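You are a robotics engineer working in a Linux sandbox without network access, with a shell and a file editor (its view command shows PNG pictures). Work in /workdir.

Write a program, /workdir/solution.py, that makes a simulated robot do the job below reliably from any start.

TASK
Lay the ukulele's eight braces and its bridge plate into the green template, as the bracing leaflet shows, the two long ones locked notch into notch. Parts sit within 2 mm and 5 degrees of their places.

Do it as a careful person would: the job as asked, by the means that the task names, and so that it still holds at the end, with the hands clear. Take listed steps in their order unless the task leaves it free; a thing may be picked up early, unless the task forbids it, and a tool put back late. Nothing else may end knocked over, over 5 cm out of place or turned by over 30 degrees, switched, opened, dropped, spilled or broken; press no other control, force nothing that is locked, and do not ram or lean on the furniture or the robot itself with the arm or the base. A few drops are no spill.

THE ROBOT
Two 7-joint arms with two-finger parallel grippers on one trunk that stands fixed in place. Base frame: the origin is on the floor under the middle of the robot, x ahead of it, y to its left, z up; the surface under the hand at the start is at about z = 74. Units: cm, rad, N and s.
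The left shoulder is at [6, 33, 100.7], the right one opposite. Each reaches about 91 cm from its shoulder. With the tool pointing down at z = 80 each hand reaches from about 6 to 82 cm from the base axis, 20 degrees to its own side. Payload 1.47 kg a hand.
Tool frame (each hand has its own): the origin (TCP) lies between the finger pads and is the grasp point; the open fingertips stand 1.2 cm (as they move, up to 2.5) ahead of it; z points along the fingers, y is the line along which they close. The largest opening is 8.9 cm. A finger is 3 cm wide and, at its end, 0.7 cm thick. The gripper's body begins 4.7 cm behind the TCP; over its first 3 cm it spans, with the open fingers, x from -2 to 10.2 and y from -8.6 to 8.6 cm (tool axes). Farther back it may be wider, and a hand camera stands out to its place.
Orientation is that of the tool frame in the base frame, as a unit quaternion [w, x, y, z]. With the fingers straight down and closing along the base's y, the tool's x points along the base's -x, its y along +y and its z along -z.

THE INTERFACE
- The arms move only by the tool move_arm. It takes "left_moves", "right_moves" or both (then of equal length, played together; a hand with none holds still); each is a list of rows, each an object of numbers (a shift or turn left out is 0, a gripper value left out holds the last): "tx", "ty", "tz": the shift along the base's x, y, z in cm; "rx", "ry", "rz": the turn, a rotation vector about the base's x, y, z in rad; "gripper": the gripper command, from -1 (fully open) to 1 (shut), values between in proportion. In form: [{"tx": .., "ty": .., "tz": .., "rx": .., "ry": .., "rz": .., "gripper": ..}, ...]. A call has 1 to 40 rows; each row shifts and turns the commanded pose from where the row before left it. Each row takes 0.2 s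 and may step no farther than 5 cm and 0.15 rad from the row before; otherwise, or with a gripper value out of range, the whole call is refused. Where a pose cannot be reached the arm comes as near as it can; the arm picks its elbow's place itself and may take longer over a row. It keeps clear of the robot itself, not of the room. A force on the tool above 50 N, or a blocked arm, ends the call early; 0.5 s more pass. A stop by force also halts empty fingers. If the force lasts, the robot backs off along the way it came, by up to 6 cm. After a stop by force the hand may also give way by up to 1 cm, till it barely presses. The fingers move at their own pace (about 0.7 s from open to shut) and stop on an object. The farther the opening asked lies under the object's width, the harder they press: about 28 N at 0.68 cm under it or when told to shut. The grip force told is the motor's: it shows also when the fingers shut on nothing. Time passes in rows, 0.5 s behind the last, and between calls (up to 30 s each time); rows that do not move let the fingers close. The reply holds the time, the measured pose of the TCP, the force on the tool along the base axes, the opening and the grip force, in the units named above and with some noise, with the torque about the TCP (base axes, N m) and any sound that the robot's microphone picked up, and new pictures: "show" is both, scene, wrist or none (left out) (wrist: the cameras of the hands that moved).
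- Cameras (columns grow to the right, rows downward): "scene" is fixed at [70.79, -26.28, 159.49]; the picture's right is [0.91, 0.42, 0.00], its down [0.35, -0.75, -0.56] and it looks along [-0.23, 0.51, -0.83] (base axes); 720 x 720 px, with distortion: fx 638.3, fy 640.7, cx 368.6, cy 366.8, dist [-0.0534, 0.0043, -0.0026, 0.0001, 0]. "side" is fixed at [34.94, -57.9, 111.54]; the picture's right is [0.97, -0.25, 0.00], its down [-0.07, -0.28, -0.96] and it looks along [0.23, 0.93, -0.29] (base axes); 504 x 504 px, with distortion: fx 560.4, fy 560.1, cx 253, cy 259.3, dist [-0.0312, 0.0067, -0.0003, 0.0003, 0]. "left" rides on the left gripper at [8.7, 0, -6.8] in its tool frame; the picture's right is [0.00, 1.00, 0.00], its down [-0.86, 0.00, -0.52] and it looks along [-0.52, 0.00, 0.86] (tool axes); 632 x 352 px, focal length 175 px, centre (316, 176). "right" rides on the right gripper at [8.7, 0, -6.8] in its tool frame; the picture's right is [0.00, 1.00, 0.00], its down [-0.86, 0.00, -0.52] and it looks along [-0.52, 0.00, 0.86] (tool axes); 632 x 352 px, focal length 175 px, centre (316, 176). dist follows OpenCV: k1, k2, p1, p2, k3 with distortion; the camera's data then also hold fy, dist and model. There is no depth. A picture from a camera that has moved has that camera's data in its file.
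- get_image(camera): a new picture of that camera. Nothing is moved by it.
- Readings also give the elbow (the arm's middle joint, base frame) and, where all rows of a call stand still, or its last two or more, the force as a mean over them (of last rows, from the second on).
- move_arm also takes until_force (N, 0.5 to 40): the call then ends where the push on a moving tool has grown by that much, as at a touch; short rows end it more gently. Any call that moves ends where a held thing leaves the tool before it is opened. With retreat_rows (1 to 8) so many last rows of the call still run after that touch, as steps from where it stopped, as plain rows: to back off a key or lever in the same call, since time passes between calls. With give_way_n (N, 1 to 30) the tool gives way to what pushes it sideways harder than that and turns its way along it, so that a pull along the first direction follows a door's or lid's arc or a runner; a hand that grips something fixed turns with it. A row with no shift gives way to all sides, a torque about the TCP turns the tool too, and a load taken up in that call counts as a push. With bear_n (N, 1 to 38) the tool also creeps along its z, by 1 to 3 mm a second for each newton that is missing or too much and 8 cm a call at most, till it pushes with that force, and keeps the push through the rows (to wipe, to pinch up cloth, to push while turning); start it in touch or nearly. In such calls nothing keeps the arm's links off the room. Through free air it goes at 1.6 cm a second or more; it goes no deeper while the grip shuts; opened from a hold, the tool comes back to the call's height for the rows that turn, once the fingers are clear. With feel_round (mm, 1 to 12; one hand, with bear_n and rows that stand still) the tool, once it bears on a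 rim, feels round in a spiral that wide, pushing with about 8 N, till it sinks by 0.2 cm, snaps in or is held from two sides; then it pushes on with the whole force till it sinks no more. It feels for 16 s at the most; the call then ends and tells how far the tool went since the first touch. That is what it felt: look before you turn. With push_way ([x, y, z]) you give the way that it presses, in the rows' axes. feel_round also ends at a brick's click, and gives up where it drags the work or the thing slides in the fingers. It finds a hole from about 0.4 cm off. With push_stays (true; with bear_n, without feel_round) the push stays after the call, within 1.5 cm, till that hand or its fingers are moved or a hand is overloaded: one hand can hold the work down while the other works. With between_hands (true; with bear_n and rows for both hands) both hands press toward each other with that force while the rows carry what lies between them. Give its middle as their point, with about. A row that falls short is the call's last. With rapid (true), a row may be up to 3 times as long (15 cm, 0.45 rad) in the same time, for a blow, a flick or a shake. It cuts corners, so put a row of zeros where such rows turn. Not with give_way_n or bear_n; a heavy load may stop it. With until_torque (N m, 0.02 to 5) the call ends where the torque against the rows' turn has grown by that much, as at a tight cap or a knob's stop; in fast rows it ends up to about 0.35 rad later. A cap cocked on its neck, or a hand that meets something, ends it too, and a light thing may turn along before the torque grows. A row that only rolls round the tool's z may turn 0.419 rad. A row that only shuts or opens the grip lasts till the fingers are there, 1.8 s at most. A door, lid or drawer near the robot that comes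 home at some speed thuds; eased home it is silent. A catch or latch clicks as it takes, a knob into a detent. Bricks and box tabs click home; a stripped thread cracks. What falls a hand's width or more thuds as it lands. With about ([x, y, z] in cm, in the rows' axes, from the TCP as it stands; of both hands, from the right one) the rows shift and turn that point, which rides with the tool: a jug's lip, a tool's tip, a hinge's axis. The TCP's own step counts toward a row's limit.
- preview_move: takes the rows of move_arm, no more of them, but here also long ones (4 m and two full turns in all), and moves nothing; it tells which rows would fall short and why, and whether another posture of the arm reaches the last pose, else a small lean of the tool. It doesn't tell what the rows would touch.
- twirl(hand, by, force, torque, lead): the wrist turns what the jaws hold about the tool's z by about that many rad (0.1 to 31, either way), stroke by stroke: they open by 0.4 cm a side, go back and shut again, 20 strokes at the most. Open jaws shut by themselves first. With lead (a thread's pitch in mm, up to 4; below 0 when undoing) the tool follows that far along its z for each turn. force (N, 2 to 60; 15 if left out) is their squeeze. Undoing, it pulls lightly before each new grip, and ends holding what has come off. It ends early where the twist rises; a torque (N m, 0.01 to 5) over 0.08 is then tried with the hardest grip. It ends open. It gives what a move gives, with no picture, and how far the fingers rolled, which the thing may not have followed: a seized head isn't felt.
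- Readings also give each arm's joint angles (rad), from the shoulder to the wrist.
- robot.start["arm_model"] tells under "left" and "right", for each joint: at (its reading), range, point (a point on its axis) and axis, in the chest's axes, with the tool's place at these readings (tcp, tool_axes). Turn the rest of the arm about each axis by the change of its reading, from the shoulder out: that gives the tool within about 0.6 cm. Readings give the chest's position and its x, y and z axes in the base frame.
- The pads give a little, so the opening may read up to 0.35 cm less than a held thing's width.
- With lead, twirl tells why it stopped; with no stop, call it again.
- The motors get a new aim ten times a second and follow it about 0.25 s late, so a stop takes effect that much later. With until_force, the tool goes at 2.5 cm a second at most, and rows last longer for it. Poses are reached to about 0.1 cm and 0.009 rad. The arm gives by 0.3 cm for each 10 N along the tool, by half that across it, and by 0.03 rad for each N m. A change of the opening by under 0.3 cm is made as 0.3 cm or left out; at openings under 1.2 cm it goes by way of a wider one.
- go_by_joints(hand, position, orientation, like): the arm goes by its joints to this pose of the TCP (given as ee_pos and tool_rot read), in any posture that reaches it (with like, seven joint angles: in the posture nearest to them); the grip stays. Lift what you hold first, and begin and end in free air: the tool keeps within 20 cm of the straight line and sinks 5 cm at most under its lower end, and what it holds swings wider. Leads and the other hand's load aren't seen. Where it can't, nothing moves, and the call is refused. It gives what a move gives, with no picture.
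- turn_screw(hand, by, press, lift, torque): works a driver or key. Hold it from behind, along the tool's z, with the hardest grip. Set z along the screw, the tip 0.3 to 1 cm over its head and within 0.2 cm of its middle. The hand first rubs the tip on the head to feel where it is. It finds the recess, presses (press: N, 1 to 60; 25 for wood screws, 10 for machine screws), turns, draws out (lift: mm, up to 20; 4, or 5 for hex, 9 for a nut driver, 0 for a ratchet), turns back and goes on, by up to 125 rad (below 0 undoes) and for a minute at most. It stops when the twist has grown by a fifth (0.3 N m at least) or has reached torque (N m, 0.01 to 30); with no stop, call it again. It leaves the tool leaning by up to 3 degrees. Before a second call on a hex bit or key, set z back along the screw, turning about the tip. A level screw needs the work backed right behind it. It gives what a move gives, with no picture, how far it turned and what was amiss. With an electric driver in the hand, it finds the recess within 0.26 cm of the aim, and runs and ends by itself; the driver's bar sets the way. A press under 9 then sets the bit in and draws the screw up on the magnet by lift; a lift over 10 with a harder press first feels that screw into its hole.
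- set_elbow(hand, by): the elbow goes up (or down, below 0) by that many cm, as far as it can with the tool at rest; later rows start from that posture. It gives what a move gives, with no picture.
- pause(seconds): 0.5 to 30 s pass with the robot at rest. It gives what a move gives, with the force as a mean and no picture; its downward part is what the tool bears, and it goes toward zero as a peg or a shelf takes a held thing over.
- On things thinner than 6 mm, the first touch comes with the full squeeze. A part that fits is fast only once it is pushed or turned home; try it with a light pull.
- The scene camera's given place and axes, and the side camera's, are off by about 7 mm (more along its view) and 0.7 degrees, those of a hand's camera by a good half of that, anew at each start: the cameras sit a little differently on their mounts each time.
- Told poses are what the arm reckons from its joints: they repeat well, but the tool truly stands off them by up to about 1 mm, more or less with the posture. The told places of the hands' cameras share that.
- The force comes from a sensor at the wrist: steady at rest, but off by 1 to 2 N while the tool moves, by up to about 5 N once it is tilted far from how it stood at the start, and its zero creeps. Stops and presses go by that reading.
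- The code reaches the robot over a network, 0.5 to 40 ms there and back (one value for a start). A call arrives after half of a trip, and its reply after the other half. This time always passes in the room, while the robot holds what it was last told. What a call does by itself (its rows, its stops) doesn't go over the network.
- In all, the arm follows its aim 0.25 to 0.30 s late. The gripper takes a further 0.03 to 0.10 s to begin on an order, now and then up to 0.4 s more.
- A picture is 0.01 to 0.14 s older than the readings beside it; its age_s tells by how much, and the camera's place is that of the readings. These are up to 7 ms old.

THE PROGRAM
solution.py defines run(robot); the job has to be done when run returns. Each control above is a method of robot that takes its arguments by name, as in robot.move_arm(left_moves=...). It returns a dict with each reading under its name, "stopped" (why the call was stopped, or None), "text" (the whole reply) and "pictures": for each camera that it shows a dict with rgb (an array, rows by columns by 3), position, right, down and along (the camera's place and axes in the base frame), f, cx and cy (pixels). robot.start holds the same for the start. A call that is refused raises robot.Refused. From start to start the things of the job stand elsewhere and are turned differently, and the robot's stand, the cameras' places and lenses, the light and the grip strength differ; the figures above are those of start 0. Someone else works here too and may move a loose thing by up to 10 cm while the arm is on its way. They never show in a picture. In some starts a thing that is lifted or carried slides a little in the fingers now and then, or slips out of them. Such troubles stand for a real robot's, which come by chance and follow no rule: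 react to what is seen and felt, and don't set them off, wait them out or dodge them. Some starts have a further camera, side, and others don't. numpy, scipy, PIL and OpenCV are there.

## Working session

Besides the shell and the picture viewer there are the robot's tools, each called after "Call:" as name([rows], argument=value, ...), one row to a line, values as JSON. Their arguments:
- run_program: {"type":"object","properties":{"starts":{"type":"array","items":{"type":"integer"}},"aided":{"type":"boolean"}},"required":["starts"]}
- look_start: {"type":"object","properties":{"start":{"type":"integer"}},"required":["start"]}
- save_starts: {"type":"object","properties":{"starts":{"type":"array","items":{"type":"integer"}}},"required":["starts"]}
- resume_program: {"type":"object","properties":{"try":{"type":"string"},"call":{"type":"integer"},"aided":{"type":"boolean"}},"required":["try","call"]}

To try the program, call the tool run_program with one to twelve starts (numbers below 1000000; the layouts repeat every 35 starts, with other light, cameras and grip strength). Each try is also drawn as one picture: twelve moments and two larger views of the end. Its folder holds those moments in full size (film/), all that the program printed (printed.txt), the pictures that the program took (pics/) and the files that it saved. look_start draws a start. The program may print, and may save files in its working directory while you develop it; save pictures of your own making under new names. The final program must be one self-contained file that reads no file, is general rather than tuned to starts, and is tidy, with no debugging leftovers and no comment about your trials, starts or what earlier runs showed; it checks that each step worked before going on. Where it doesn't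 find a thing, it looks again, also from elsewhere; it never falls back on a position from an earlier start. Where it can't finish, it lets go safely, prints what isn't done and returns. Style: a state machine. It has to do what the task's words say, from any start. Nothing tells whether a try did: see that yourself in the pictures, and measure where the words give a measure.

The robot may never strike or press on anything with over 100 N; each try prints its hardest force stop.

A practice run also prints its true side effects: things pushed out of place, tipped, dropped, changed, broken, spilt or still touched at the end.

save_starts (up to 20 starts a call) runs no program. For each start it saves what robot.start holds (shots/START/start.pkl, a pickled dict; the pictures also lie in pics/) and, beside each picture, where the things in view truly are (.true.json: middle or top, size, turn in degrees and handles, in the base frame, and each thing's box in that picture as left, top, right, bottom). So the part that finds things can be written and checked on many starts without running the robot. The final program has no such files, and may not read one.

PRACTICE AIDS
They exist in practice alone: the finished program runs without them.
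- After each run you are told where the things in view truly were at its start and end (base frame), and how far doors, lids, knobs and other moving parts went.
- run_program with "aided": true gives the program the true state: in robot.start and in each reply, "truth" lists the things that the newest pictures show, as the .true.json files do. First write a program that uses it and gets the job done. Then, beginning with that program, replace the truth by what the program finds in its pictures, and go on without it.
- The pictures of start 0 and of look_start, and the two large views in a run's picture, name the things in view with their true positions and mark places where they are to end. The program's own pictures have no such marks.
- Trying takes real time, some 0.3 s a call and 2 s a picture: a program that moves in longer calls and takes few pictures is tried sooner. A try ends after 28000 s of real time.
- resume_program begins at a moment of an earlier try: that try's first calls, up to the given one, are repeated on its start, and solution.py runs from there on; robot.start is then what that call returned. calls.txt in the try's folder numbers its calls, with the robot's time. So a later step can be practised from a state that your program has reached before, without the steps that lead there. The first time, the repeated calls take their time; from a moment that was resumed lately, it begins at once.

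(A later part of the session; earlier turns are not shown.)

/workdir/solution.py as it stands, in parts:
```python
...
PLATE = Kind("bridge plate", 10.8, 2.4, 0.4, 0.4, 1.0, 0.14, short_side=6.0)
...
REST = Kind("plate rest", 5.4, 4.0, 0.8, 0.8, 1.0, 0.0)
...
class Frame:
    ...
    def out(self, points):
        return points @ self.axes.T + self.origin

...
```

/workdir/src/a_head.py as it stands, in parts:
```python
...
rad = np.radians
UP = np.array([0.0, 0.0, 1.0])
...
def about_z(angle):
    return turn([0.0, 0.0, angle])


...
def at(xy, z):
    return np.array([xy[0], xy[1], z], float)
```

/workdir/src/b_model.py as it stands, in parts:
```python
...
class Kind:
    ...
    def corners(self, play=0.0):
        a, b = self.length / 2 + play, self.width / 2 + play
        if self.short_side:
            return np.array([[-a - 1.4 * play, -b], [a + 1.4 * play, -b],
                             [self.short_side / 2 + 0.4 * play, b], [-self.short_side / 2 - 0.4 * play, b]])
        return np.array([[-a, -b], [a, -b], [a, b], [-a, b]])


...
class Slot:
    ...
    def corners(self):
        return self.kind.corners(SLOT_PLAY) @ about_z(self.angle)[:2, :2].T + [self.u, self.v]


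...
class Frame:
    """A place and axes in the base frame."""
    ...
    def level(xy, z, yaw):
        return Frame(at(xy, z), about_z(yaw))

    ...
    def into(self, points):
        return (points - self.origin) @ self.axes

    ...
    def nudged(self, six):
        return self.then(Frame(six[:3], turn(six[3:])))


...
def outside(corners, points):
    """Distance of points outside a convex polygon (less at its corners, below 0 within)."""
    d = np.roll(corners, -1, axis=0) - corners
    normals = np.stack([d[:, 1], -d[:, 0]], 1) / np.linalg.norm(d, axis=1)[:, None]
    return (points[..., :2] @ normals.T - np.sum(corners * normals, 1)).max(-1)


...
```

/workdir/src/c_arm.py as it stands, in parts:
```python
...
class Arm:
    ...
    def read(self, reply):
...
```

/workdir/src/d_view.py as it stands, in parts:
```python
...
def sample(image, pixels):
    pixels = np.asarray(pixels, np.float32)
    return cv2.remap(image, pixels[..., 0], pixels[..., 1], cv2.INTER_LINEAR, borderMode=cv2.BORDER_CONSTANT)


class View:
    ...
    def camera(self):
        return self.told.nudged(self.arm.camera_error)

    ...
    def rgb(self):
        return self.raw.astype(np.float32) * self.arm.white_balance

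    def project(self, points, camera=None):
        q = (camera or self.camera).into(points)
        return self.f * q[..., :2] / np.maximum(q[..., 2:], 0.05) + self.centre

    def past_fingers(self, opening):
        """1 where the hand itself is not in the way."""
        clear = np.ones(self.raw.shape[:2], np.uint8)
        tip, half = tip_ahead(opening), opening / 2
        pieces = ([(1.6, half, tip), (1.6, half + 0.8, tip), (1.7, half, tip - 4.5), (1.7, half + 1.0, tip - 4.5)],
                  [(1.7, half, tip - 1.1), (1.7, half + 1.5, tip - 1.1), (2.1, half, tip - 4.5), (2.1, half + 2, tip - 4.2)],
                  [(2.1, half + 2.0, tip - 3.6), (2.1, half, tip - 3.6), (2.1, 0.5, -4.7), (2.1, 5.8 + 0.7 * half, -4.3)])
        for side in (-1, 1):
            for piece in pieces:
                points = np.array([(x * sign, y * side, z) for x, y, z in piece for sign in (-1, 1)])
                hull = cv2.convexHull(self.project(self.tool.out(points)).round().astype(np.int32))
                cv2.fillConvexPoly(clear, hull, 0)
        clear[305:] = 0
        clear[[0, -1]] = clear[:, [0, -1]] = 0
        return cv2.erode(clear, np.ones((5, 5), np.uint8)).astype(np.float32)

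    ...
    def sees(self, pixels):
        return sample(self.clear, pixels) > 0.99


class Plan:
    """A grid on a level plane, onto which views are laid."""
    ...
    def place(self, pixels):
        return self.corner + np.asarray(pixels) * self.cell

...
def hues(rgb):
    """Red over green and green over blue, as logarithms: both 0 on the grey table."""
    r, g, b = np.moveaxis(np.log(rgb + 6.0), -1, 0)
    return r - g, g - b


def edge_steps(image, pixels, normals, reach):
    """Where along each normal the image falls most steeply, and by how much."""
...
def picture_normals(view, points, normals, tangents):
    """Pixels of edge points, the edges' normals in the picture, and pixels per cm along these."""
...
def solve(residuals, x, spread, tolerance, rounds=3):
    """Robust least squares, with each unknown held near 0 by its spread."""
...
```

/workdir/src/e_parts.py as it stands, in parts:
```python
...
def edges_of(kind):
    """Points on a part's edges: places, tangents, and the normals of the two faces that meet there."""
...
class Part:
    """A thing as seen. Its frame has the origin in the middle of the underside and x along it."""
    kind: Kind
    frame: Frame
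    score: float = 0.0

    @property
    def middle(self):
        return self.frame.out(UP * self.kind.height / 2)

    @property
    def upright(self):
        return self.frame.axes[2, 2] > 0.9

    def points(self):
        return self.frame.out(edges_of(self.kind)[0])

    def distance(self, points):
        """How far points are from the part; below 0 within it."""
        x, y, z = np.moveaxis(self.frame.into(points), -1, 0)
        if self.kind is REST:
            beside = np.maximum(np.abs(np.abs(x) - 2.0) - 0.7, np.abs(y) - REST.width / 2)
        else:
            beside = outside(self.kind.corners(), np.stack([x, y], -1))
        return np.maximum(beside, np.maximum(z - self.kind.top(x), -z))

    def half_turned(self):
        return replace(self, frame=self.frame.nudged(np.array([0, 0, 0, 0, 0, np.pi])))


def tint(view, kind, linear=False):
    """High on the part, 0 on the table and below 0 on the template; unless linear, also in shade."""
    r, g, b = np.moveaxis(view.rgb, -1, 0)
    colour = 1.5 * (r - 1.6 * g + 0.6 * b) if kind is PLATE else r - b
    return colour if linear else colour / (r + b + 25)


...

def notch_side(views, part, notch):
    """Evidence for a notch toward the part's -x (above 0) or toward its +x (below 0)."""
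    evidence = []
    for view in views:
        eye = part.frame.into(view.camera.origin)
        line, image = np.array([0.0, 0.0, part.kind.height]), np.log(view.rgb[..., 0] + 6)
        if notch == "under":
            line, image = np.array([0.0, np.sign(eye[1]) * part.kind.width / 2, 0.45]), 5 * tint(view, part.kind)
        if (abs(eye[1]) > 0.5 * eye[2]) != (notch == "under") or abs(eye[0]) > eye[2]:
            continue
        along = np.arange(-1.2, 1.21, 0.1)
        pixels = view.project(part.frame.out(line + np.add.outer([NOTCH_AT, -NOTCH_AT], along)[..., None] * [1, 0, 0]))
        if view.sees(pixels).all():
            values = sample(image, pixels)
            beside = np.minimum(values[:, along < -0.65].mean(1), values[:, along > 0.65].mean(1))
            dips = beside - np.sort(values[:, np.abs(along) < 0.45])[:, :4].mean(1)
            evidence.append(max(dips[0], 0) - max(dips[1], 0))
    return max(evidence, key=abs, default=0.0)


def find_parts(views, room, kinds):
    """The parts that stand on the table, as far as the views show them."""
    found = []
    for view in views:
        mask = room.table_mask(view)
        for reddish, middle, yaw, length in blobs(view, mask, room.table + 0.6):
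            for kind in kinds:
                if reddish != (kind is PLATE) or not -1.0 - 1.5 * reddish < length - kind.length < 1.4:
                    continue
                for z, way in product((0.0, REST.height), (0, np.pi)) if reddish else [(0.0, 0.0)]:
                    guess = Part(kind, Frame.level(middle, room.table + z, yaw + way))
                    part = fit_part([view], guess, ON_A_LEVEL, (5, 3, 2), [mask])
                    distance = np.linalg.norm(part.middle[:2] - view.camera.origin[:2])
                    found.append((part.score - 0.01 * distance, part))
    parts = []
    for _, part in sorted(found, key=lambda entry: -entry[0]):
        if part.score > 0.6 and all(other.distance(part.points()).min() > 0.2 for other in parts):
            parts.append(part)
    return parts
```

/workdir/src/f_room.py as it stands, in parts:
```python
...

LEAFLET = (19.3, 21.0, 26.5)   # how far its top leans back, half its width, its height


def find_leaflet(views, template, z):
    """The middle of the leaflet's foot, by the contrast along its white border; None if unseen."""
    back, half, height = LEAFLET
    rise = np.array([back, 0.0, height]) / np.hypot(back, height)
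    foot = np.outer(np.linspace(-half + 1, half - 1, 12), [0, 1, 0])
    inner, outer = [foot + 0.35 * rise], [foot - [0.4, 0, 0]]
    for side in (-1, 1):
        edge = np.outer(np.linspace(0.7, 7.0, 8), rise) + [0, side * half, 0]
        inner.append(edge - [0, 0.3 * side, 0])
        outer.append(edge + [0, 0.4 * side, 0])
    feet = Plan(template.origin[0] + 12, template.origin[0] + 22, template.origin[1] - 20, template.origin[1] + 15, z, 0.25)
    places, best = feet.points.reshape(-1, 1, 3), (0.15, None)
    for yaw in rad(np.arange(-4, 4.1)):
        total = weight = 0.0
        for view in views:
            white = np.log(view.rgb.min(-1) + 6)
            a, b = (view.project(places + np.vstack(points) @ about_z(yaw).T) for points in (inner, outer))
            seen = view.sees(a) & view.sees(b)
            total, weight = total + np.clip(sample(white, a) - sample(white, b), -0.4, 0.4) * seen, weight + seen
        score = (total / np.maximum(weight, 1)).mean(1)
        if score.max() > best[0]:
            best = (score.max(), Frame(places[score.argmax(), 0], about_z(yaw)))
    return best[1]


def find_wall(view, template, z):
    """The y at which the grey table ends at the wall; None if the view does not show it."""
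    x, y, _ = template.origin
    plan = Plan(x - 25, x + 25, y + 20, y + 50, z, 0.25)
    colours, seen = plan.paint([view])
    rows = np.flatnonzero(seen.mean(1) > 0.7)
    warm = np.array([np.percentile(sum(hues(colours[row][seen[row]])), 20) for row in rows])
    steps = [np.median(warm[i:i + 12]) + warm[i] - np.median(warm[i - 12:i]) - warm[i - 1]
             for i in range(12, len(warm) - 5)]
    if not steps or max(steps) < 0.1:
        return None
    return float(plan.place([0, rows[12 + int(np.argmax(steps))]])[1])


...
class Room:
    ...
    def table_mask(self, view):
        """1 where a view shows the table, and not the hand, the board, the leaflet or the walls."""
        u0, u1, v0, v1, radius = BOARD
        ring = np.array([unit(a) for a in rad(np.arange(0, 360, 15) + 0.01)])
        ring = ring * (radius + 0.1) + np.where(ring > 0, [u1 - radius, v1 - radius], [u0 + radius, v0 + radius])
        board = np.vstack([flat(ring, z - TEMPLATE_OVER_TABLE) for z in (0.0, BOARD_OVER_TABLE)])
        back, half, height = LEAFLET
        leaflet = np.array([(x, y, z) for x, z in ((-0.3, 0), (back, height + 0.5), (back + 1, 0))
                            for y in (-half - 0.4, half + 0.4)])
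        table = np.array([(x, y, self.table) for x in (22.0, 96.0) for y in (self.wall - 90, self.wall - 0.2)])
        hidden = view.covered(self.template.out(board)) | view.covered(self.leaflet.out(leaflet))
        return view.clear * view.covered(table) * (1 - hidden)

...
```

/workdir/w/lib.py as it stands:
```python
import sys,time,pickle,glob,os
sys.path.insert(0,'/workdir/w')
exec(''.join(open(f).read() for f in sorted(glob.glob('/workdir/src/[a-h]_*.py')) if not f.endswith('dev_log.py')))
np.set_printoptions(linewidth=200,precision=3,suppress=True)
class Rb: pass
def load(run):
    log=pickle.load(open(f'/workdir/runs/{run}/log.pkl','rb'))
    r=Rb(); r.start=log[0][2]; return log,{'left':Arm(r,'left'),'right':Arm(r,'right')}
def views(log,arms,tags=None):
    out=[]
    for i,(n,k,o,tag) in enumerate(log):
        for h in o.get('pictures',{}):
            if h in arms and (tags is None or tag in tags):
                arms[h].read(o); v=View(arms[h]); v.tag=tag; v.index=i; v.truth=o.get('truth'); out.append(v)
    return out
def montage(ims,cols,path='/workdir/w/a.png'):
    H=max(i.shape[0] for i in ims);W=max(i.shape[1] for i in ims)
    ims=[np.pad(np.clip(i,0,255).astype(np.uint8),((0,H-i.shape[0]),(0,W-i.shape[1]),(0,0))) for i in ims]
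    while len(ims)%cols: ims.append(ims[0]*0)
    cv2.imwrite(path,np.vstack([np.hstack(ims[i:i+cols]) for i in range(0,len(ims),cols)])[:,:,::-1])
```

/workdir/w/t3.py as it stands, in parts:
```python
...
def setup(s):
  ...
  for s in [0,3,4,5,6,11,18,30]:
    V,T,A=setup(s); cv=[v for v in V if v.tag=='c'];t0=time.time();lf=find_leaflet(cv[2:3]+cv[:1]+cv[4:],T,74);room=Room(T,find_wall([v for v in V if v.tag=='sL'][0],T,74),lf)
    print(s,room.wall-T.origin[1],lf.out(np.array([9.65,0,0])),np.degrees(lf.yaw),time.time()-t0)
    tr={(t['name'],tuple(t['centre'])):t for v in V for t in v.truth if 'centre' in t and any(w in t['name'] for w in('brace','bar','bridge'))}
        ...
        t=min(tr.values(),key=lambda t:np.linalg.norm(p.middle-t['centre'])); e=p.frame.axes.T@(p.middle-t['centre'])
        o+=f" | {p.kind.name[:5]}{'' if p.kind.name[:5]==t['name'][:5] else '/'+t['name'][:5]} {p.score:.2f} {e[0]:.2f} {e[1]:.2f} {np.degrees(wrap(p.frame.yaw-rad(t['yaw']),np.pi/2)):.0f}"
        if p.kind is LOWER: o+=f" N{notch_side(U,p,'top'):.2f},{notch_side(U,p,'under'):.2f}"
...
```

View /workdir/w/a.png

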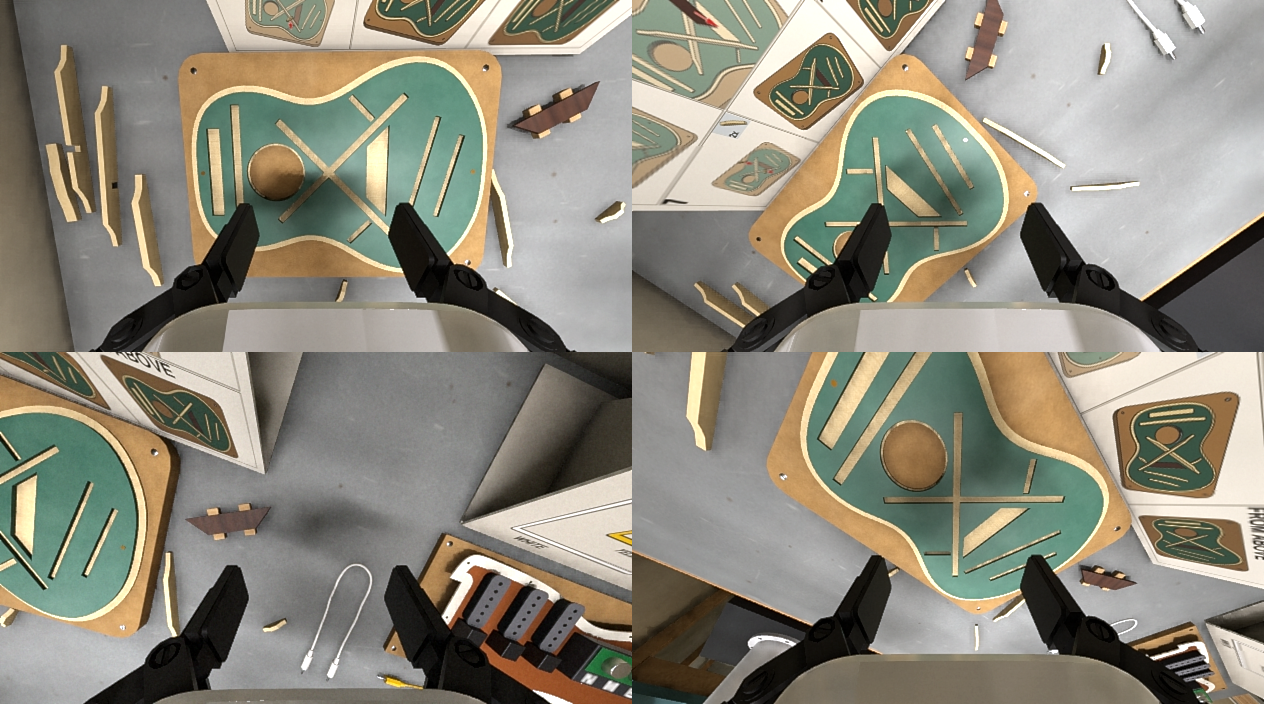

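```bash
cd /workdir; python3 - <<'E'
import re
p='src/d_view.py'; s=open(p).read()
s=s.replace('''        return self.raw.astype(np.float32) * self.arm.white_balance
''','''        gains = self.arm.white_balance
        return np.minimum(self.raw.astype(np.float32) * gains, 255 * gains.min())
''')
s=s.replace("(2.1, 0.5, -4.7), (2.1, 5.8 + 0.7 * half, -4.3)]","(2.1, 0.5, -4.7), (2.1, 5.6 + 0.4 * half, -4.7)]")
open(p,'w').write(s)

p='src/e_parts.py'; s=open(p).read()
a=s.index('def tint('); b=s.index('def notch_side(')
s=s[:a]+'''def tint(view, kind):
    """High on the part, 0 on the table and below 0 on the template, in light and in shade."""
    r, g, b = np.moveaxis(view.rgb, -1, 0)
    return (1.5 * (r - 1.6 * g + 0.6 * b) if kind is PLATE else r - b) / (r + b + 25)


def outline(view, part, top_face):
    """The part's outline in a view, or that of its top face: its own points, their pixels, the
    outward normals there, and which points lie against the background."""
    p, tangents, n1, n2 = edges_of(part.kind)
    way = part.frame.into(view.camera.origin) - p
    way /= np.linalg.norm(way, axis=1)[:, None]
    facing1, facing2 = np.sum(way * n1, 1) > 0, np.sum(way * n2, 1) > 0
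    keep = outer = facing1 != facing2
    away = n1 + n2
    if top_face:
        up1, up2 = n1 @ part.frame.axes[2] > 0.6, n2 @ part.frame.axes[2] > 0.6
        keep = (up1 != up2) & np.where(up1, facing1, facing2)
        away = np.where(outer[:, None], away, np.where(up1[:, None], n2, n1))
    keep = keep & (np.abs(np.sum(way * tangents, 1)) < 0.93) & (np.sum(n1 * n2, 1) < 0.7)
    turned = part.frame.axes.T
    pixels, m, _ = picture_normals(view, part.frame.out(p[keep]), away[keep] @ turned, tangents[keep] @ turned)
    return p[keep], pixels, m, outer[keep]


def fit_outline(views, masks, part, spread, reaches, top_face):
    """Moves a part's model onto its coloured outline, or onto the rim of its bright top face."""
    colours = [tint(view, part.kind) for view in views]
    bleed = 0.0 if top_face else 0.7             # pixels by which colour runs over an edge
    x = np.zeros(7)
    for reach in reaches:
        guess, edges = replace(part, frame=part.frame.nudged(x[:6])), []
        for view, colour, mask in zip(views, colours, masks):
            p, pixels, m, outer = outline(view, guess, top_face)
            if not len(p):
                continue
            image = view.rgb[..., 0] if top_face else colour
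            offset, step = edge_steps(image, pixels + bleed * m, m, reach)
            found = pixels + (offset[:, None] + bleed) * m
            within, beyond = (sample(image, (found + d * m)[None])[0] for d in (-1.5, 2.0))
            if top_face:
                plain = (beyond < 0.85 * within) & (sample(colour, (found - 1.5 * m)[None])[0] > 0.02)
            else:
                plain = (step > 0.02) & (within > 0.06) & (beyond < 0.6 * within)
            seen = view.sees(pixels[None])[0] & (sample(mask, (pixels + 1.5 * m)[None])[0] > 0.99)
            edges.append((view, p[seen], found[seen], m[seen], plain[seen]))
        if sum(len(edge[1]) for edge in edges) < 10:
            return replace(part, score=0.0)
        plain = np.concatenate([edge[4] for edge in edges])

        def residuals(x):
            frame = part.frame.nudged(x[:6])
            return plain * (bleed + x[6] + np.concatenate([np.sum((view.project(frame.out(p)) - q) * m, 1)
                                                           for view, p, q, m, _ in edges]))

        x = solve(residuals, x, np.r_[spread, 0.15], reach / 3)
    agrees = plain & (np.abs(residuals(x)) < 1.1)
    along = np.concatenate([edge[1][:, 0] for edge in edges]) / (part.kind.length / 2)
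    tip = 0.7 if part.kind is PLATE else 0.995
    ends = [float(agrees[where].mean()) if where.sum() > 1 else None for where in (along > tip, along < -tip)]
    score = agrees.mean() * min(1.0, 1.8 - abs(x[6]))
    return replace(part, frame=part.frame.nudged(x[:6]), score=float(score), ends=tuple(ends))


def fit_part(views, part, spread, reaches, masks=None):
    """The better of the fits by brightness and by colour. spread is in the part's own axes."""
    masks = masks or [view.clear for view in views]
    fit = fit_outline(views, masks, part, spread, reaches, part.kind is not PLATE)
    if part.kind is PLATE or fit.certainty(0) > 0.8:
        return fit
    return max(fit, fit_outline(views, masks, part, spread, reaches, False), key=lambda one: one.certainty(0))


ON_A_LEVEL = np.array([0.5, 0.5, 1e-4, 1e-5, 1e-5, 0.1])


def blobs(view, mask, z):
    """Wood-coloured patches within the mask: (reddish, middle, yaw, length) of each."""
    x, y, height = view.camera.origin - z * UP
    plan = Plan(x - 1.4 * height, x + 1.4 * height, y - 1.4 * height, y + 1.4 * height, z, 0.125)
    pixels = view.project(plan.points)
    seen = sample(mask, pixels) > 0.99
    colours = cv2.GaussianBlur(sample(view.rgb, pixels), (0, 0), 1.0)
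    red, yellow = hues(colours)
    bright = cv2.morphologyEx(np.log(colours[..., 0] + 6), cv2.MORPH_TOPHAT, np.ones((17, 17), np.uint8))
    plate = seen & (red > 0.15) & (yellow < 0.5 * red)
    plate = cv2.morphologyEx(plate.astype(np.uint8), cv2.MORPH_OPEN, np.ones((4, 4), np.uint8))
    wood = ((yellow > 0.18) & (red + yellow > 0.3)) | ((bright > 0.25) & (yellow > 0.06))
    wood &= seen & (yellow < 0.9) & (cv2.dilate(plate, np.ones((19, 19), np.uint8)) == 0)
    tops = cv2.morphologyEx((wood & (bright > 0.25)).astype(np.uint8), cv2.MORPH_CLOSE, np.ones((3, 3), np.uint8))
    for reddish, patches in ((True, plate), (False, wood.astype(np.uint8)), (False, tops)):
        for contour in cv2.findContours(patches, cv2.RETR_EXTERNAL, cv2.CHAIN_APPROX_NONE)[0]:
            middle, size, angle = cv2.minAreaRect(contour)
            yaw = rad(angle) + (np.pi / 2 if size[1] > size[0] else 0)
            if cv2.contourArea(contour) * plan.cell ** 2 > 0.8:
                yield reddish, plan.place(middle), yaw, max(size) * plan.cell


'''+s[b:]
s=s.replace('''    score: float = 0.0

''','''    score: float = 0.0         # the share of its outline that the picture bears out
    ends: tuple = (None, None)  # the same for each end, where in view

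    def certainty(self, ends_needed):
        ends = sorted((end for end in self.ends if end is not None), reverse=True)
        ends += [0.0] * (ends_needed - len(ends))
        return self.score * (0.5 + 0.5 * min(ends, default=1.0))

''')
a=s.index('def find_parts(')
s=s[:a]+'''def overlap(a, b):
    return min(outside(one.kind.corners(), one.frame.into(other.points())).min() for one, other in ((a, b), (b, a))) < -0.1


def find_parts(views, room, kinds):
    """The parts that stand on the table, as far as the views show them."""
    found = []
    for view in views:
        mask, here = room.table_mask(view), []
        for reddish, middle, yaw, length in blobs(view, mask, room.table + 0.6):
            if any(part.certainty(2) > 0.85 and part.distance(at(middle, room.table + 0.2)) < 1.0 for part in here):
                continue
            for kind in kinds:
                if reddish != (kind is PLATE) or not -1.0 - 1.5 * reddish < length - kind.length < 1.6:
                    continue
                for z, way in product((0.0, REST.height), (0, np.pi)) if reddish else [(0.0, 0.0)]:
                    guess = Part(kind, Frame.level(middle, room.table + z, yaw + way))
                    here.append(fit_part([view], guess, ON_A_LEVEL, (5, 3, 2), [mask]))
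        found += [(part.certainty(2) - 0.01 * np.linalg.norm((part.middle - view.camera.origin)[:2]), part)
                  for part in here if part.certainty(2) > 0.6]
    parts = []
    for _, part in sorted(found, key=lambda entry: -entry[0]):
        if not any(overlap(part, other) for other in parts):
            parts.append(part)
    return parts


'''
open(p,'w').write(s)

p='src/f_room.py'; s=open(p).read()
a=s.index('def find_leaflet('); b=s.index('def find_wall(')
s=s[:a]+'''def find_leaflet(views, template, z):
    """The middle of the leaflet's foot, by the contrast along its white border; None if unseen."""
    back, half, height = LEAFLET
    rise = np.array([back, 0.0, height]) / np.hypot(back, height)
    border = [(np.array([0.0, y, 0.0]), rise, np.array([-1.0, 0, 0])) for y in np.linspace(1 - half, half - 1, 8)]
    for side, s in product((np.array([0.0, -1, 0]), np.array([0.0, 1, 0])), np.linspace(0.7, 12.0, 8)):
        border.append((s * rise + half * side, -side, side))
    marks = np.array([[p + 0.25 * inward, p + 0.25 * outward, p + 0.9 * outward] for p, inward, outward in border])
    whites = [np.log(view.rgb.min(-1) + 6) for view in views]

    def search(feet, yaws):
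        places, best = feet.points.reshape(-1, 1, 3), (0.1, None)
        for yaw in yaws:
            total = weight = 0.0
            for view, white in zip(views, whites):
                pixels = view.project(places + marks.reshape(-1, 3) @ about_z(yaw).T)
                seen = view.sees(pixels).reshape(len(places), -1, 3).all(-1)
                values = sample(white, pixels).reshape(len(places), -1, 3)
                total = total + np.clip(values[..., 0] - values[..., 1:].max(-1), -0.4, 0.4) * seen
                weight = weight + seen
            score = (total / np.maximum(weight, 1)).mean(1)
            if score.max() > best[0]:
                best = (score.max(), Frame(places[score.argmax(), 0], about_z(yaw)))
        return best[1]

    x, y, _ = template.origin
    rough = search(Plan(x + 12, x + 22, y - 20, y + 15, z, 0.4), rad(np.arange(-4, 4.1, 2)))
    if rough is None:
        return None
    x, y, _ = rough.origin
    return search(Plan(x - 1, x + 1, y - 1, y + 1, z, 0.1), rough.yaw + rad(np.arange(-2, 2.1, 0.5)))


'''+s[b:]
open(p,'w').write(s)

p='w/t3.py'; s=open(p).read()
s=s.replace("find_leaflet(cv[2:3]+cv[:1]+cv[4:],T,74)","find_leaflet(cv[1:4]+[v for v in V if v.tag=='sL'][3:],T,74)").replace("{p.score:.2f}","{p.certainty(2):.2f}")
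s=s.replace("np.degrees(lf.yaw),time.time()-t0)","round(np.degrees(lf.yaw),1),round(time.time()-t0,1),[(t['centre'],t['yaw']) for t in {t['name']:t for v in V for t in v.truth}.values() if 'leaflet' in t['name'] and 'centre' in t])")
open(p,'w').write(s)
E
python3 w/t3.py
```

```text
0 38.5 [87.147 19.985 74.   ] 2.0 0.3 [([86.8, 21.2, 87.3], -88.0)]
   10 1.5  | neck  1.00 0.10 0.07 -1 | trans 1.00 0.15 0.05 -0 | finge 1.00 0.12 0.06 -0 | short 1.00 0.01 0.08 -0 | finge 1.00 -0.19 0.14 -1 | lower 0.99 -0.13 0.01 -1 N0.89,0.07 | long  1.00 0.11 0.17 -0 | lower/upper 1.00 0.05 0.19 0 N0.00,-0.72 | bridg 0.88 0.26 -0.09 -0 | lower/finge 0.66 15.63 -12.15 18 N-0.07,0.05
3 38.49999999999999 [87.963 23.269 74.   ] -1.5 0.2 [([87.7, 24.8, 87.3], -91.0)]
   11 1.2  | lower/upper 1.00 -0.00 0.02 -0 N-0.01,0.73 | trans 1.00 -0.01 0.05 -1 | lower 0.99 -0.09 0.06 -1 N-0.36,-0.04 | finge 1.00 -0.01 -0.00 -1 | finge 1.00 0.05 0.15 -0 | neck  1.00 -0.10 0.01 0 | short 1.00 -0.06 -0.01 -0 | bridg 0.91 0.04 0.04 -0 | long  1.00 -0.05 0.07 0 | bridg 0.83 0.01 0.10 -0 | bridg 0.75 0.08 0.12 -0
4 38.5 [86.914 17.829 74.   ] 0.0 0.3 [([86.5, 19.0, 87.3], -89.0)]
   9 1.3  | lower/upper 1.00 -0.16 0.08 -0 N0.00,-0.70 | trans 1.00 -0.13 0.05 -1 | short 1.00 -0.15 -0.06 -0 | long  1.00 -0.08 0.09 -0 | neck  1.00 -0.10 -0.01 -1 | finge 1.00 0.01 -0.05 -0 | finge 1.00 0.07 -0.06 0 | lower 0.97 -0.14 0.06 0 N-0.44,0.04 | bridg 0.98 0.27 -0.34 -0
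5 38.5 [88.392 36.187 74.   ] -1.5 0.3 [([87.7, 24.0, 87.3], -91.0)]
   8 1.2  | trans 1.00 -0.18 0.14 -0 | lower/upper 1.00 -0.19 0.21 -0 N0.00,-0.51 | finge 1.00 -0.11 0.08 -0 | short 1.00 -0.08 0.10 -0 | finge 1.00 -0.18 0.01 -0 | neck  1.00 -0.20 0.16 -1 | long  1.00 -0.02 0.09 0 | bridg 0.97 -0.14 -0.28 -0
6 38.5 [87.683 22.669 74.   ] 1.5 0.2 [([87.4, 24.0, 87.3], -89.0)]
   9 1.1  | trans 1.00 0.02 -0.13 1 | finge 1.00 -0.03 -0.07 0 | lower/upper 1.00 0.02 0.10 0 N-0.01,0.00 | neck  1.00 -0.10 0.16 1 | finge 1.00 -0.03 -0.03 1 | short 1.00 -0.04 -0.10 -0 | long  0.99 -0.23 0.22 0 | lower 0.99 0.07 0.04 1 N0.63,-0.01 | bridg 0.98 -0.49 -0.46 0
11 38.5 [86.505 34.048 74.   ] 1.0 0.3 [([85.6, 21.5, 87.3], -90.0)]
   9 1.5  | lower/upper 1.00 -0.00 -0.03 0 N0.00,-0.58 | finge 1.00 0.18 -0.08 0 | trans 1.00 0.01 0.02 1 | finge 1.00 0.22 -0.01 -0 | short 1.00 0.03 0.21 0 | neck  1.00 -0.06 0.08 1 | long  1.00 -0.12 0.07 -0 | lower 0.99 0.00 0.12 0 N0.10,0.00 | bridg 1.00 0.41 -0.42 0
18 38.75 [87.691 20.401 74.   ] 1.5 0.2 [([87.4, 19.4, 87.3], -89.0)]
   9 1.1  | lower/upper 1.00 -0.00 0.12 1 N-0.02,0.26 | long  1.00 0.08 -0.12 1 | finge 1.00 -0.15 -0.01 -0 | neck  1.00 0.05 -0.06 1 | short 1.00 0.20 0.07 1 | finge 1.00 0.19 -0.11 0 | trans 1.00 -0.04 -0.20 0 | lower 0.96 0.08 -0.14 1 N-0.21,0.00 | bridg 0.90 0.01 -0.48 1
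30 38.25 [88.668 28.177 74.   ] -0.5 0.3 [([88.4, 29.5, 87.3], -90.0)]
   9 1.1  | finge 1.00 0.10 -0.04 0 | trans 1.00 0.07 0.14 1 | finge 1.00 0.03 -0.08 1 | lower 0.97 0.02 0.12 0 N-0.37,0.04 | neck  1.00 -0.02 0.08 -0 | short 1.00 -0.10 -0.03 0 | long  1.00 0.04 -0.03 0 | lower/upper 1.00 -0.05 0.09 -0 N0.00,-0.72 | bridg 0.68 0.50 -0.18 -0
```

```bash
cd /workdir; cat > w/t9.py <<'E'
__name__='x'; exec(open('/workdir/w/t3.py').read())
ims=[]
for s,tag,i in ((11,'sL',3),(5,'sL',3),(18,'c',3)):
    V,T,A=setup(s); v=[v for v in V if v.tag==tag][i]
    t=[t for v in V for t in v.truth if 'leaflet' in t['name'] and 'centre' in t][0]
    F=Frame.level(t['centre'][:2],74,rad(t['yaw']+90))
    rise=np.array([19.3,0,26.5])/32.8
    a,b=np.meshgrid(np.arange(24,-24,-.05),np.arange(12,-2,-.05))
    P=F.out(np.array([-9.65,0,0])+a[...,None]*[0,1,0]+b[...,None]*rise)
    im=sample(v.rgb,v.project(P))
    for y in (-21,-20,20,21): im[::5,int((24-y)/.05)]=(255,0,0)
    im[240,::5]=(255,0,0)
    ims.append(im)
V,T,A=setup(5); ims.append(cv2.resize([v for v in V if v.tag=='sL'][0].rgb[:190],None,fx=1.5,fy=1.5)*1.3)
montage(ims,1)
E
python3 w/t9.py && echo ok
```

```text
ok
```

View /workdir/w/a.png

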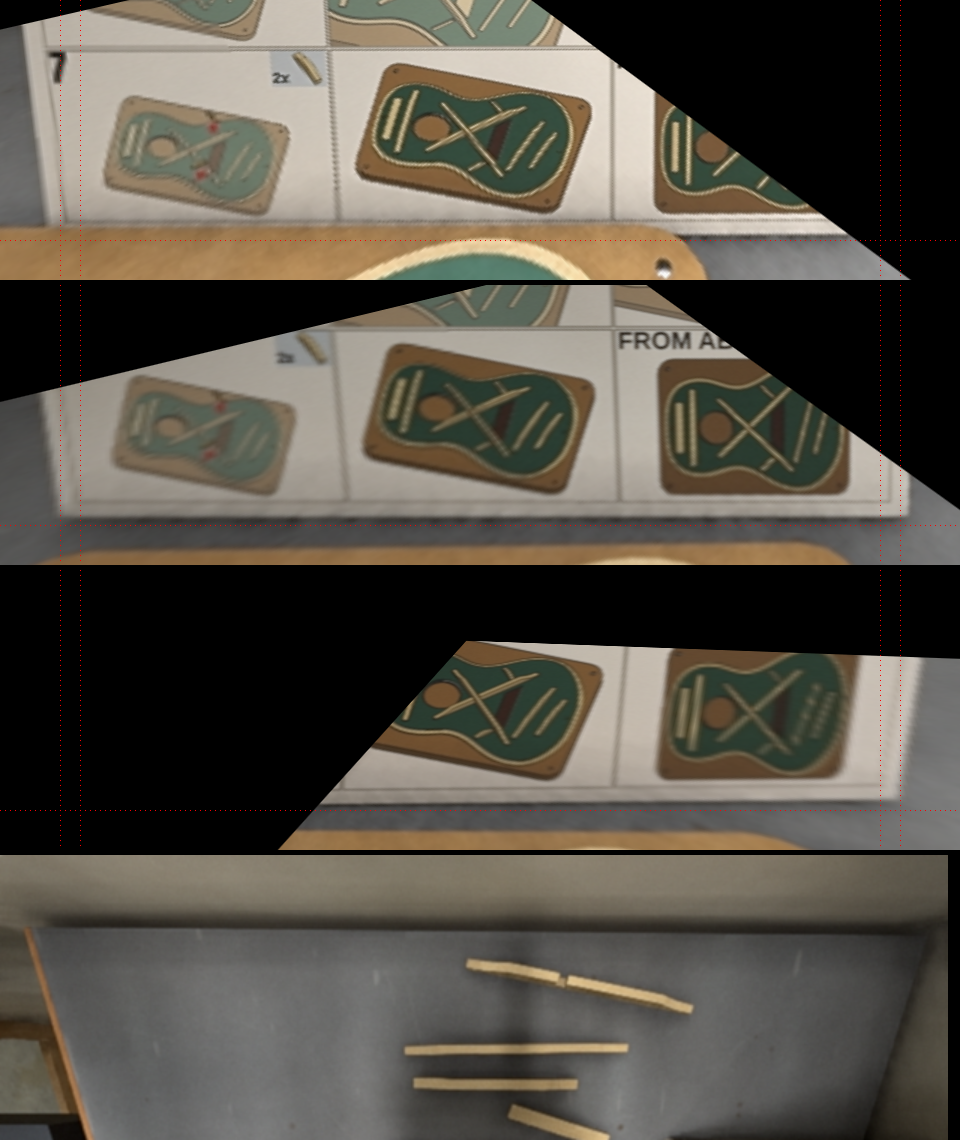

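```bash
cd /workdir; cat > w/t9.py <<'E'
__name__='x'; exec(open('/workdir/w/t3.py').read())
S={}
for s in [0,3,4,5,6,11,18,30]:
    V,T,A=setup(s); cv=[v for v in V if v.tag=='c']; S[s]=(V,T,cv[1:4]+[v for v in V if v.tag=='sL'][3:],[t for v in V for t in v.truth if 'leaflet' in t['name'] and 'centre' in t][0])
for back in (15,13.4,12.3,11):
    LEAFLET=(back,21.0,26.5); o=''
    for s,(V,T,vs,t) in S.items():
        lf=find_leaflet(vs,T,74); e=lf.origin-t['centre']; o+=f' | {e[0]:.1f} {e[1]:.1f} {np.degrees(lf.yaw)-t["yaw"]-90:.1f}'
    print(back,o)
E
python3 w/t9.py
```

```text
15  | -9.3 0.1 0.0 | -9.2 0.8 0.0 | -9.1 0.3 -0.5 | -9.2 -1.0 0.0 | -9.5 0.4 0.5 | -8.7 11.3 0.0 | -9.4 -0.5 0.5 | -9.2 -0.8 0.0
13.4  | -9.5 -0.5 0.0 | -9.4 -0.1 0.0 | -9.1 0.1 -0.5 | -9.2 -1.0 0.5 | -9.5 -0.1 0.5 | -8.8 11.0 1.0 | -9.4 0.2 0.5 | -9.5 -0.0 0.0
12.3  | -9.4 -0.6 0.0 | -9.4 0.0 0.0 | -9.2 0.0 -1.0 | -9.4 -0.1 0.0 | -9.4 -0.4 1.0 | -8.7 11.8 0.0 | -9.4 0.2 0.5 | -9.5 -0.0 0.0
11  | -9.4 -0.5 0.0 | -9.2 0.2 0.0 | -9.2 -0.2 -1.0 | -9.2 -0.5 0.5 | -9.4 0.1 0.5 | -8.7 12.0 0.0 | -9.3 0.0 0.5 | -9.3 -0.3 0.5
```

```bash
cd /workdir; python3 - <<'E'
p='src/f_room.py'; s=open(p).read()
s=s.replace("LEAFLET = (19.3, 21.0, 26.5)   #","LEAFLET = (12.4, 21.0, 26.5)   #")
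s=s.replace("""            score = (total / np.maximum(weight, 1)).mean(1)
""","""            foot, right, left = (total / np.maximum(weight, 1)).reshape(-1, 3, 8).mean(2).T
            score = (foot + right + left + np.minimum(right, left)) / 4
""")
s=s.replace("(back + 1, 0))","(back + 8, 0))")
open(p,'w').write(s)
E
cat > w/t9.py <<'E'
__name__='x'; exec(open('/workdir/w/t3.py').read())
for s in [11]:
    V,T,A=setup(s); cv=[v for v in V if v.tag=='c']; vs=cv[1:4]+[v for v in V if v.tag=='sL'][3:]; t=[t for v in V for t in v.truth if 'leaflet' in t['name'] and 'centre' in t][0]
    lf=find_leaflet(vs,T,74); print(lf.origin-t['centre'],T.origin)
    F=Frame.level((t['centre'][0]-9.4,t['centre'][1]),74,rad(t['yaw']+90)); ims=[]
    for v in vs:
        im=np.clip(v.rgb*(.5+.5*v.clear[...,None]),0,255).astype(np.uint8).copy()
        for f,c in ((F,(255,0,0)),(lf,(0,0,255))):
            q=v.project(f.out(np.array([[5,21,10.7],[0,21,0],[0,-21,0],[5,-21,10.7]])))
            cv2.polylines(im,[q.round().astype(np.int32)],False,c)
        ims.append(im)
    montage(ims,2)
E
python3 w/t9.py
```

```text
[ -8.744  10.979 -13.3  ] [61.956 30.779 76.26 ]
```

View /workdir/w/a.png

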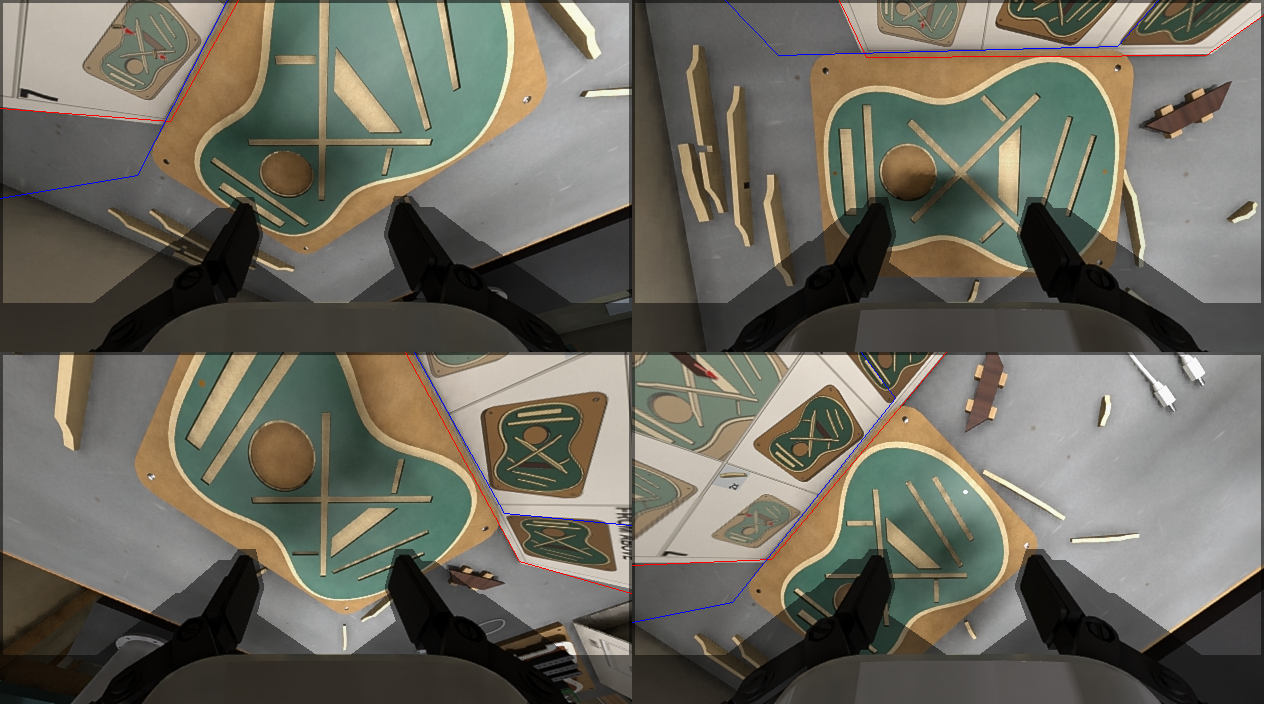

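```bash
cd /workdir; python3 - <<'E'
p='src/f_room.py'; s=open(p).read()
a=s.index("    marks = np.array([[p + 0.25"); b=s.index("def find_wall(")
s=s[:a]+'''    whites = [np.log(view.rgb.min(-1) + 6) for view in views]
    colourful = [np.log(view.rgb.max(-1) + 6) - white for view, white in zip(views, whites)]

    def search(feet, yaws, gap):
        marks = np.vstack([[p + gap * inward, p + gap * outward, p + 1.2 * outward] for p, inward, outward in border])
        places, best = feet.points.reshape(-1, 1, 3), (0.05, None)
        for yaw in yaws:
            total = weight = 0.0
            for view, white, colour in zip(views, whites, colourful):
                pixels = view.project(places + marks @ about_z(yaw).T)
                shape = (len(places), len(border), 3)
                seen = view.sees(pixels).reshape(shape).all(-1)
                grey = sample(colour, pixels).reshape(shape).max(-1) < 0.2
                values = sample(white, pixels).reshape(shape)
                total = total + np.clip(values[..., 0] - values[..., 1:].max(-1), -0.3, 0.3) * seen * grey
                weight = weight + seen
            foot, right, left = (total / np.maximum(weight, 1)).reshape(-1, 3, 8).mean(2).T
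            score = (foot + right + left + np.minimum(right, left)) / 4
            if score.max() > best[0]:
                best = (score.max(), Frame(places[score.argmax(), 0], about_z(yaw)))
        return best[1]

    x, y, _ = template.origin
    rough = search(Plan(x + 12, x + 22, y - 20, y + 15, z, 0.4), rad(np.arange(-4, 4.1, 2)), 0.5)
    if rough is None:
        return None
    x, y, _ = rough.origin
    return search(Plan(x - 1, x + 1, y - 1, y + 1, z, 0.1), rough.yaw + rad(np.arange(-2, 2.1, 0.5)), 0.2) or rough


'''+s[b:]
open(p,'w').write(s)

p='src/e_parts.py'; s=open(p).read()
a=s.index('def overlap(')
s=s[:a]+'''def overlap(a, b):
    """Whether two parts, seen from above, claim the same ground."""
    def spine(part):
        return part.frame.out(np.linspace(-0.45, 0.45, 40)[:, None] * [part.kind.length, 0, 0])
    return min(outside(one.kind.corners(), one.frame.into(spine(other))).min() for one, other in ((a, b), (b, a))) < 0.1


def rest_under(view, plate):
    """Whether the pale bars of the rest stick out from under the plate."""
    bars = np.array([(x, y, 0.0) for x in np.linspace(-3.2, 3.2, 33) for y in (-1.65, 1.65)])
    yellow = hues(sample(view.rgb, view.project(plate.frame.out(bars))[None])[0])[1]
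    return (yellow > 0.17).mean() > 0.15


def find_parts(views, room, kinds):
    """The parts that stand on the table, as far as the views show them."""
    found = []
    for view in views:
        mask, here = room.table_mask(view), []
        for reddish, middle, yaw, length in blobs(view, mask, room.table + 0.6):
            if any(part.certainty(2) > 0.85 and part.distance(at(middle, room.table + 0.2)) < 1.0 for part in here):
                continue
            for kind in kinds:
                if reddish != (kind is PLATE) or not -1.0 - 1.5 * reddish < length - kind.length < 1.6:
                    continue
                for z, way in product((0.0, REST.height), (0, np.pi)) if reddish else [(0.0, 0.0)]:
                    guess = Part(kind, Frame.level(middle, room.table + z, yaw + way))
                    part = fit_part([view], guess, ON_A_LEVEL, (5, 3, 2), [mask])
                    if not reddish or rest_under(view, part) == (z > 0):
                        here.append(part)
        found += [(part.certainty(2) - 0.01 * np.linalg.norm((part.middle - view.camera.origin)[:2]), part)
                  for part in here if part.certainty(2) > (0.55 if part.kind is PLATE else 0.72)]
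    parts = []
    for _, part in sorted(found, key=lambda entry: -entry[0]):
        if not any(overlap(part, other) for other in parts):
            parts.append(part)
    return parts


'''
open(p,'w').write(s)
p='w/t3.py'; s=open(p).read()
s=s.replace("lf.out(np.array([9.65,0,0]))","lf.out(np.array([9.4,0,0]))").replace("{e[1]:.2f} {np","{e[1]:.2f} {e[2]:.1f} {np")
open(p,'w').write(s)
E
python3 w/t3.py | cut -c1-420
```

```text
0 38.5 [86.694 20.658 74.   ] 2.5 0.4 [([86.8, 21.2, 87.3], -88.0)]
   9 1.6  | neck  1.00 0.10 0.07 0.0 -1 | trans 1.00 0.15 0.05 0.0 -0 | finge 1.00 0.12 0.06 0.0 -0 | short 1.00 0.01 0.08 0.0 -0 | finge 1.00 -0.19 0.14 0.0 -1 | lower 0.99 -0.13 0.01 0.1 -1 N0.89,0.07 | long  1.00 0.11 0.17 0.1 -0 | lower/upper 1.00 0.05 0.19 0.1 0 N0.00,-0.72 | bridg 0.91 -0.13 0.17 0.0 0
3 38.49999999999999 [87.815 24.658 74.   ] -1.0 0.4 [([87.7, 24.8, 87.3], -91.0)]
   9 1.3  | lower/upper 1.00 -0.00 0.02 0.1 -0 N-0.01,0.73 | trans 1.00 -0.01 0.05 0.0 -1 | lower 0.99 -0.09 0.06 0.1 -1 N-0.36,-0.04 | finge 1.00 -0.01 -0.00 0.0 -1 | finge 1.00 0.05 0.15 0.0 -0 | neck  1.00 -0.10 0.01 0.0 0 | short 1.00 -0.06 -0.01 0.0 -0 | long  1.00 -0.05 0.07 0.1 0 | bridg 0.83 0.01 0.10 0.0 -0
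4 38.5 [86.462 18.393 74.   ] 1.0 0.4 [([86.5, 19.0, 87.3], -89.0)]
   9 1.3  | lower/upper 1.00 -0.16 0.08 0.0 -0 N0.00,-0.70 | trans 1.00 -0.13 0.05 -0.0 -1 | short 1.00 -0.15 -0.06 -0.0 -0 | long  1.00 -0.08 0.09 0.0 -0 | neck  1.00 -0.10 -0.01 -0.0 -1 | finge 1.00 0.01 -0.05 -0.0 -0 | finge 1.00 0.07 -0.06 -0.0 0 | lower 0.97 -0.14 0.06 0.0 0 N-0.44,0.04 | bridg 0.89 -0.02 -0.10 -0.0 -0
5 38.5 [87.845 23.458 74.   ] -0.5 0.4 [([87.7, 24.0, 87.3], -91.0)]
   9 1.0  | trans 1.00 -0.18 0.14 0.0 -0 | lower/upper 1.00 -0.19 0.21 0.1 -0 N0.00,-0.51 | finge 1.00 -0.11 0.08 0.0 -0 | short 1.00 -0.08 0.10 0.0 -0 | finge 1.00 -0.18 0.01 0.0 -0 | neck  1.00 -0.20 0.16 0.0 -1 | long  1.00 -0.02 0.09 0.1 0 | lower 0.98 -0.25 0.19 0.1 -0 N-0.48,-0.01 | bridg 0.70 0.00 0.06 0.0 -0
6 38.5 [87.227 24.026 74.   ] 2.5 0.4 [([87.4, 24.0, 87.3], -89.0)]
   9 1.1  | trans 1.00 0.02 -0.13 -0.0 1 | finge 1.00 -0.03 -0.07 -0.0 0 | lower/upper 1.00 0.02 0.10 0.0 0 N-0.01,0.00 | neck  1.00 -0.10 0.16 -0.0 1 | finge 1.00 -0.03 -0.03 -0.0 1 | short 1.00 -0.04 -0.10 -0.0 -0 | long  0.99 -0.23 0.22 0.0 0 | lower 0.99 0.07 0.04 0.0 1 N0.63,-0.01 | bridg 0.74 -0.10 -0.12 -0.0 0
11 38.5 [85.455 21.143 74.   ] 1.0 0.3 [([85.6, 21.5, 87.3], -90.0)]
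   9 1.1  | lower/upper 1.00 -0.00 -0.03 0.1 0 N0.00,-0.58 | finge 1.00 0.18 -0.08 0.0 0 | trans 1.00 0.01 0.02 0.0 1 | finge 1.00 0.22 -0.01 0.0 -0 | short 1.00 0.03 0.21 0.0 0 | neck  1.00 -0.06 0.08 0.0 1 | long  1.00 -0.12 0.07 0.1 -0 | lower 0.99 0.00 0.12 0.1 0 N0.10,0.00 | bridg 0.99 0.26 -0.03 0.0 -0
18 38.75 [87.335 19.359 74.   ] 2.5 0.3 [([87.4, 19.4, 87.3], -89.0)]
   9 1.2  | lower/upper 1.00 -0.00 0.12 0.0 1 N-0.02,0.26 | long  1.00 0.08 -0.12 0.0 1 | finge 1.00 -0.15 -0.01 -0.0 -0 | neck  1.00 0.05 -0.06 -0.0 1 | short 1.00 0.20 0.07 -0.0 1 | finge 1.00 0.19 -0.11 -0.0 0 | trans 1.00 -0.04 -0.20 -0.0 0 | lower 0.96 0.08 -0.14 0.0 1 N-0.21,0.00 | bridg 0.92 0.17 -0.07 -0.0 0
30 38.25 [88.319 29.561 74.   ] 0.0 0.3 [([88.4, 29.5, 87.3], -90.0)]
   9 1.1  | finge 1.00 0.10 -0.04 -0.0 0 | trans 1.00 0.07 0.14 -0.0 1 | finge 1.00 0.03 -0.08 -0.0 1 | lower 0.97 0.02 0.12 0.0 0 N-0.37,0.04 | neck  1.00 -0.02 0.08 -0.0 -0 | short 1.00 -0.10 -0.03 -0.0 0 | long  1.00 0.04 -0.03 0.0 0 | lower/upper 1.00 -0.05 0.09 0.0 -0 N0.00,-0.72 | bridg 0.57 -0.02 -0.07 -0.0 0
```

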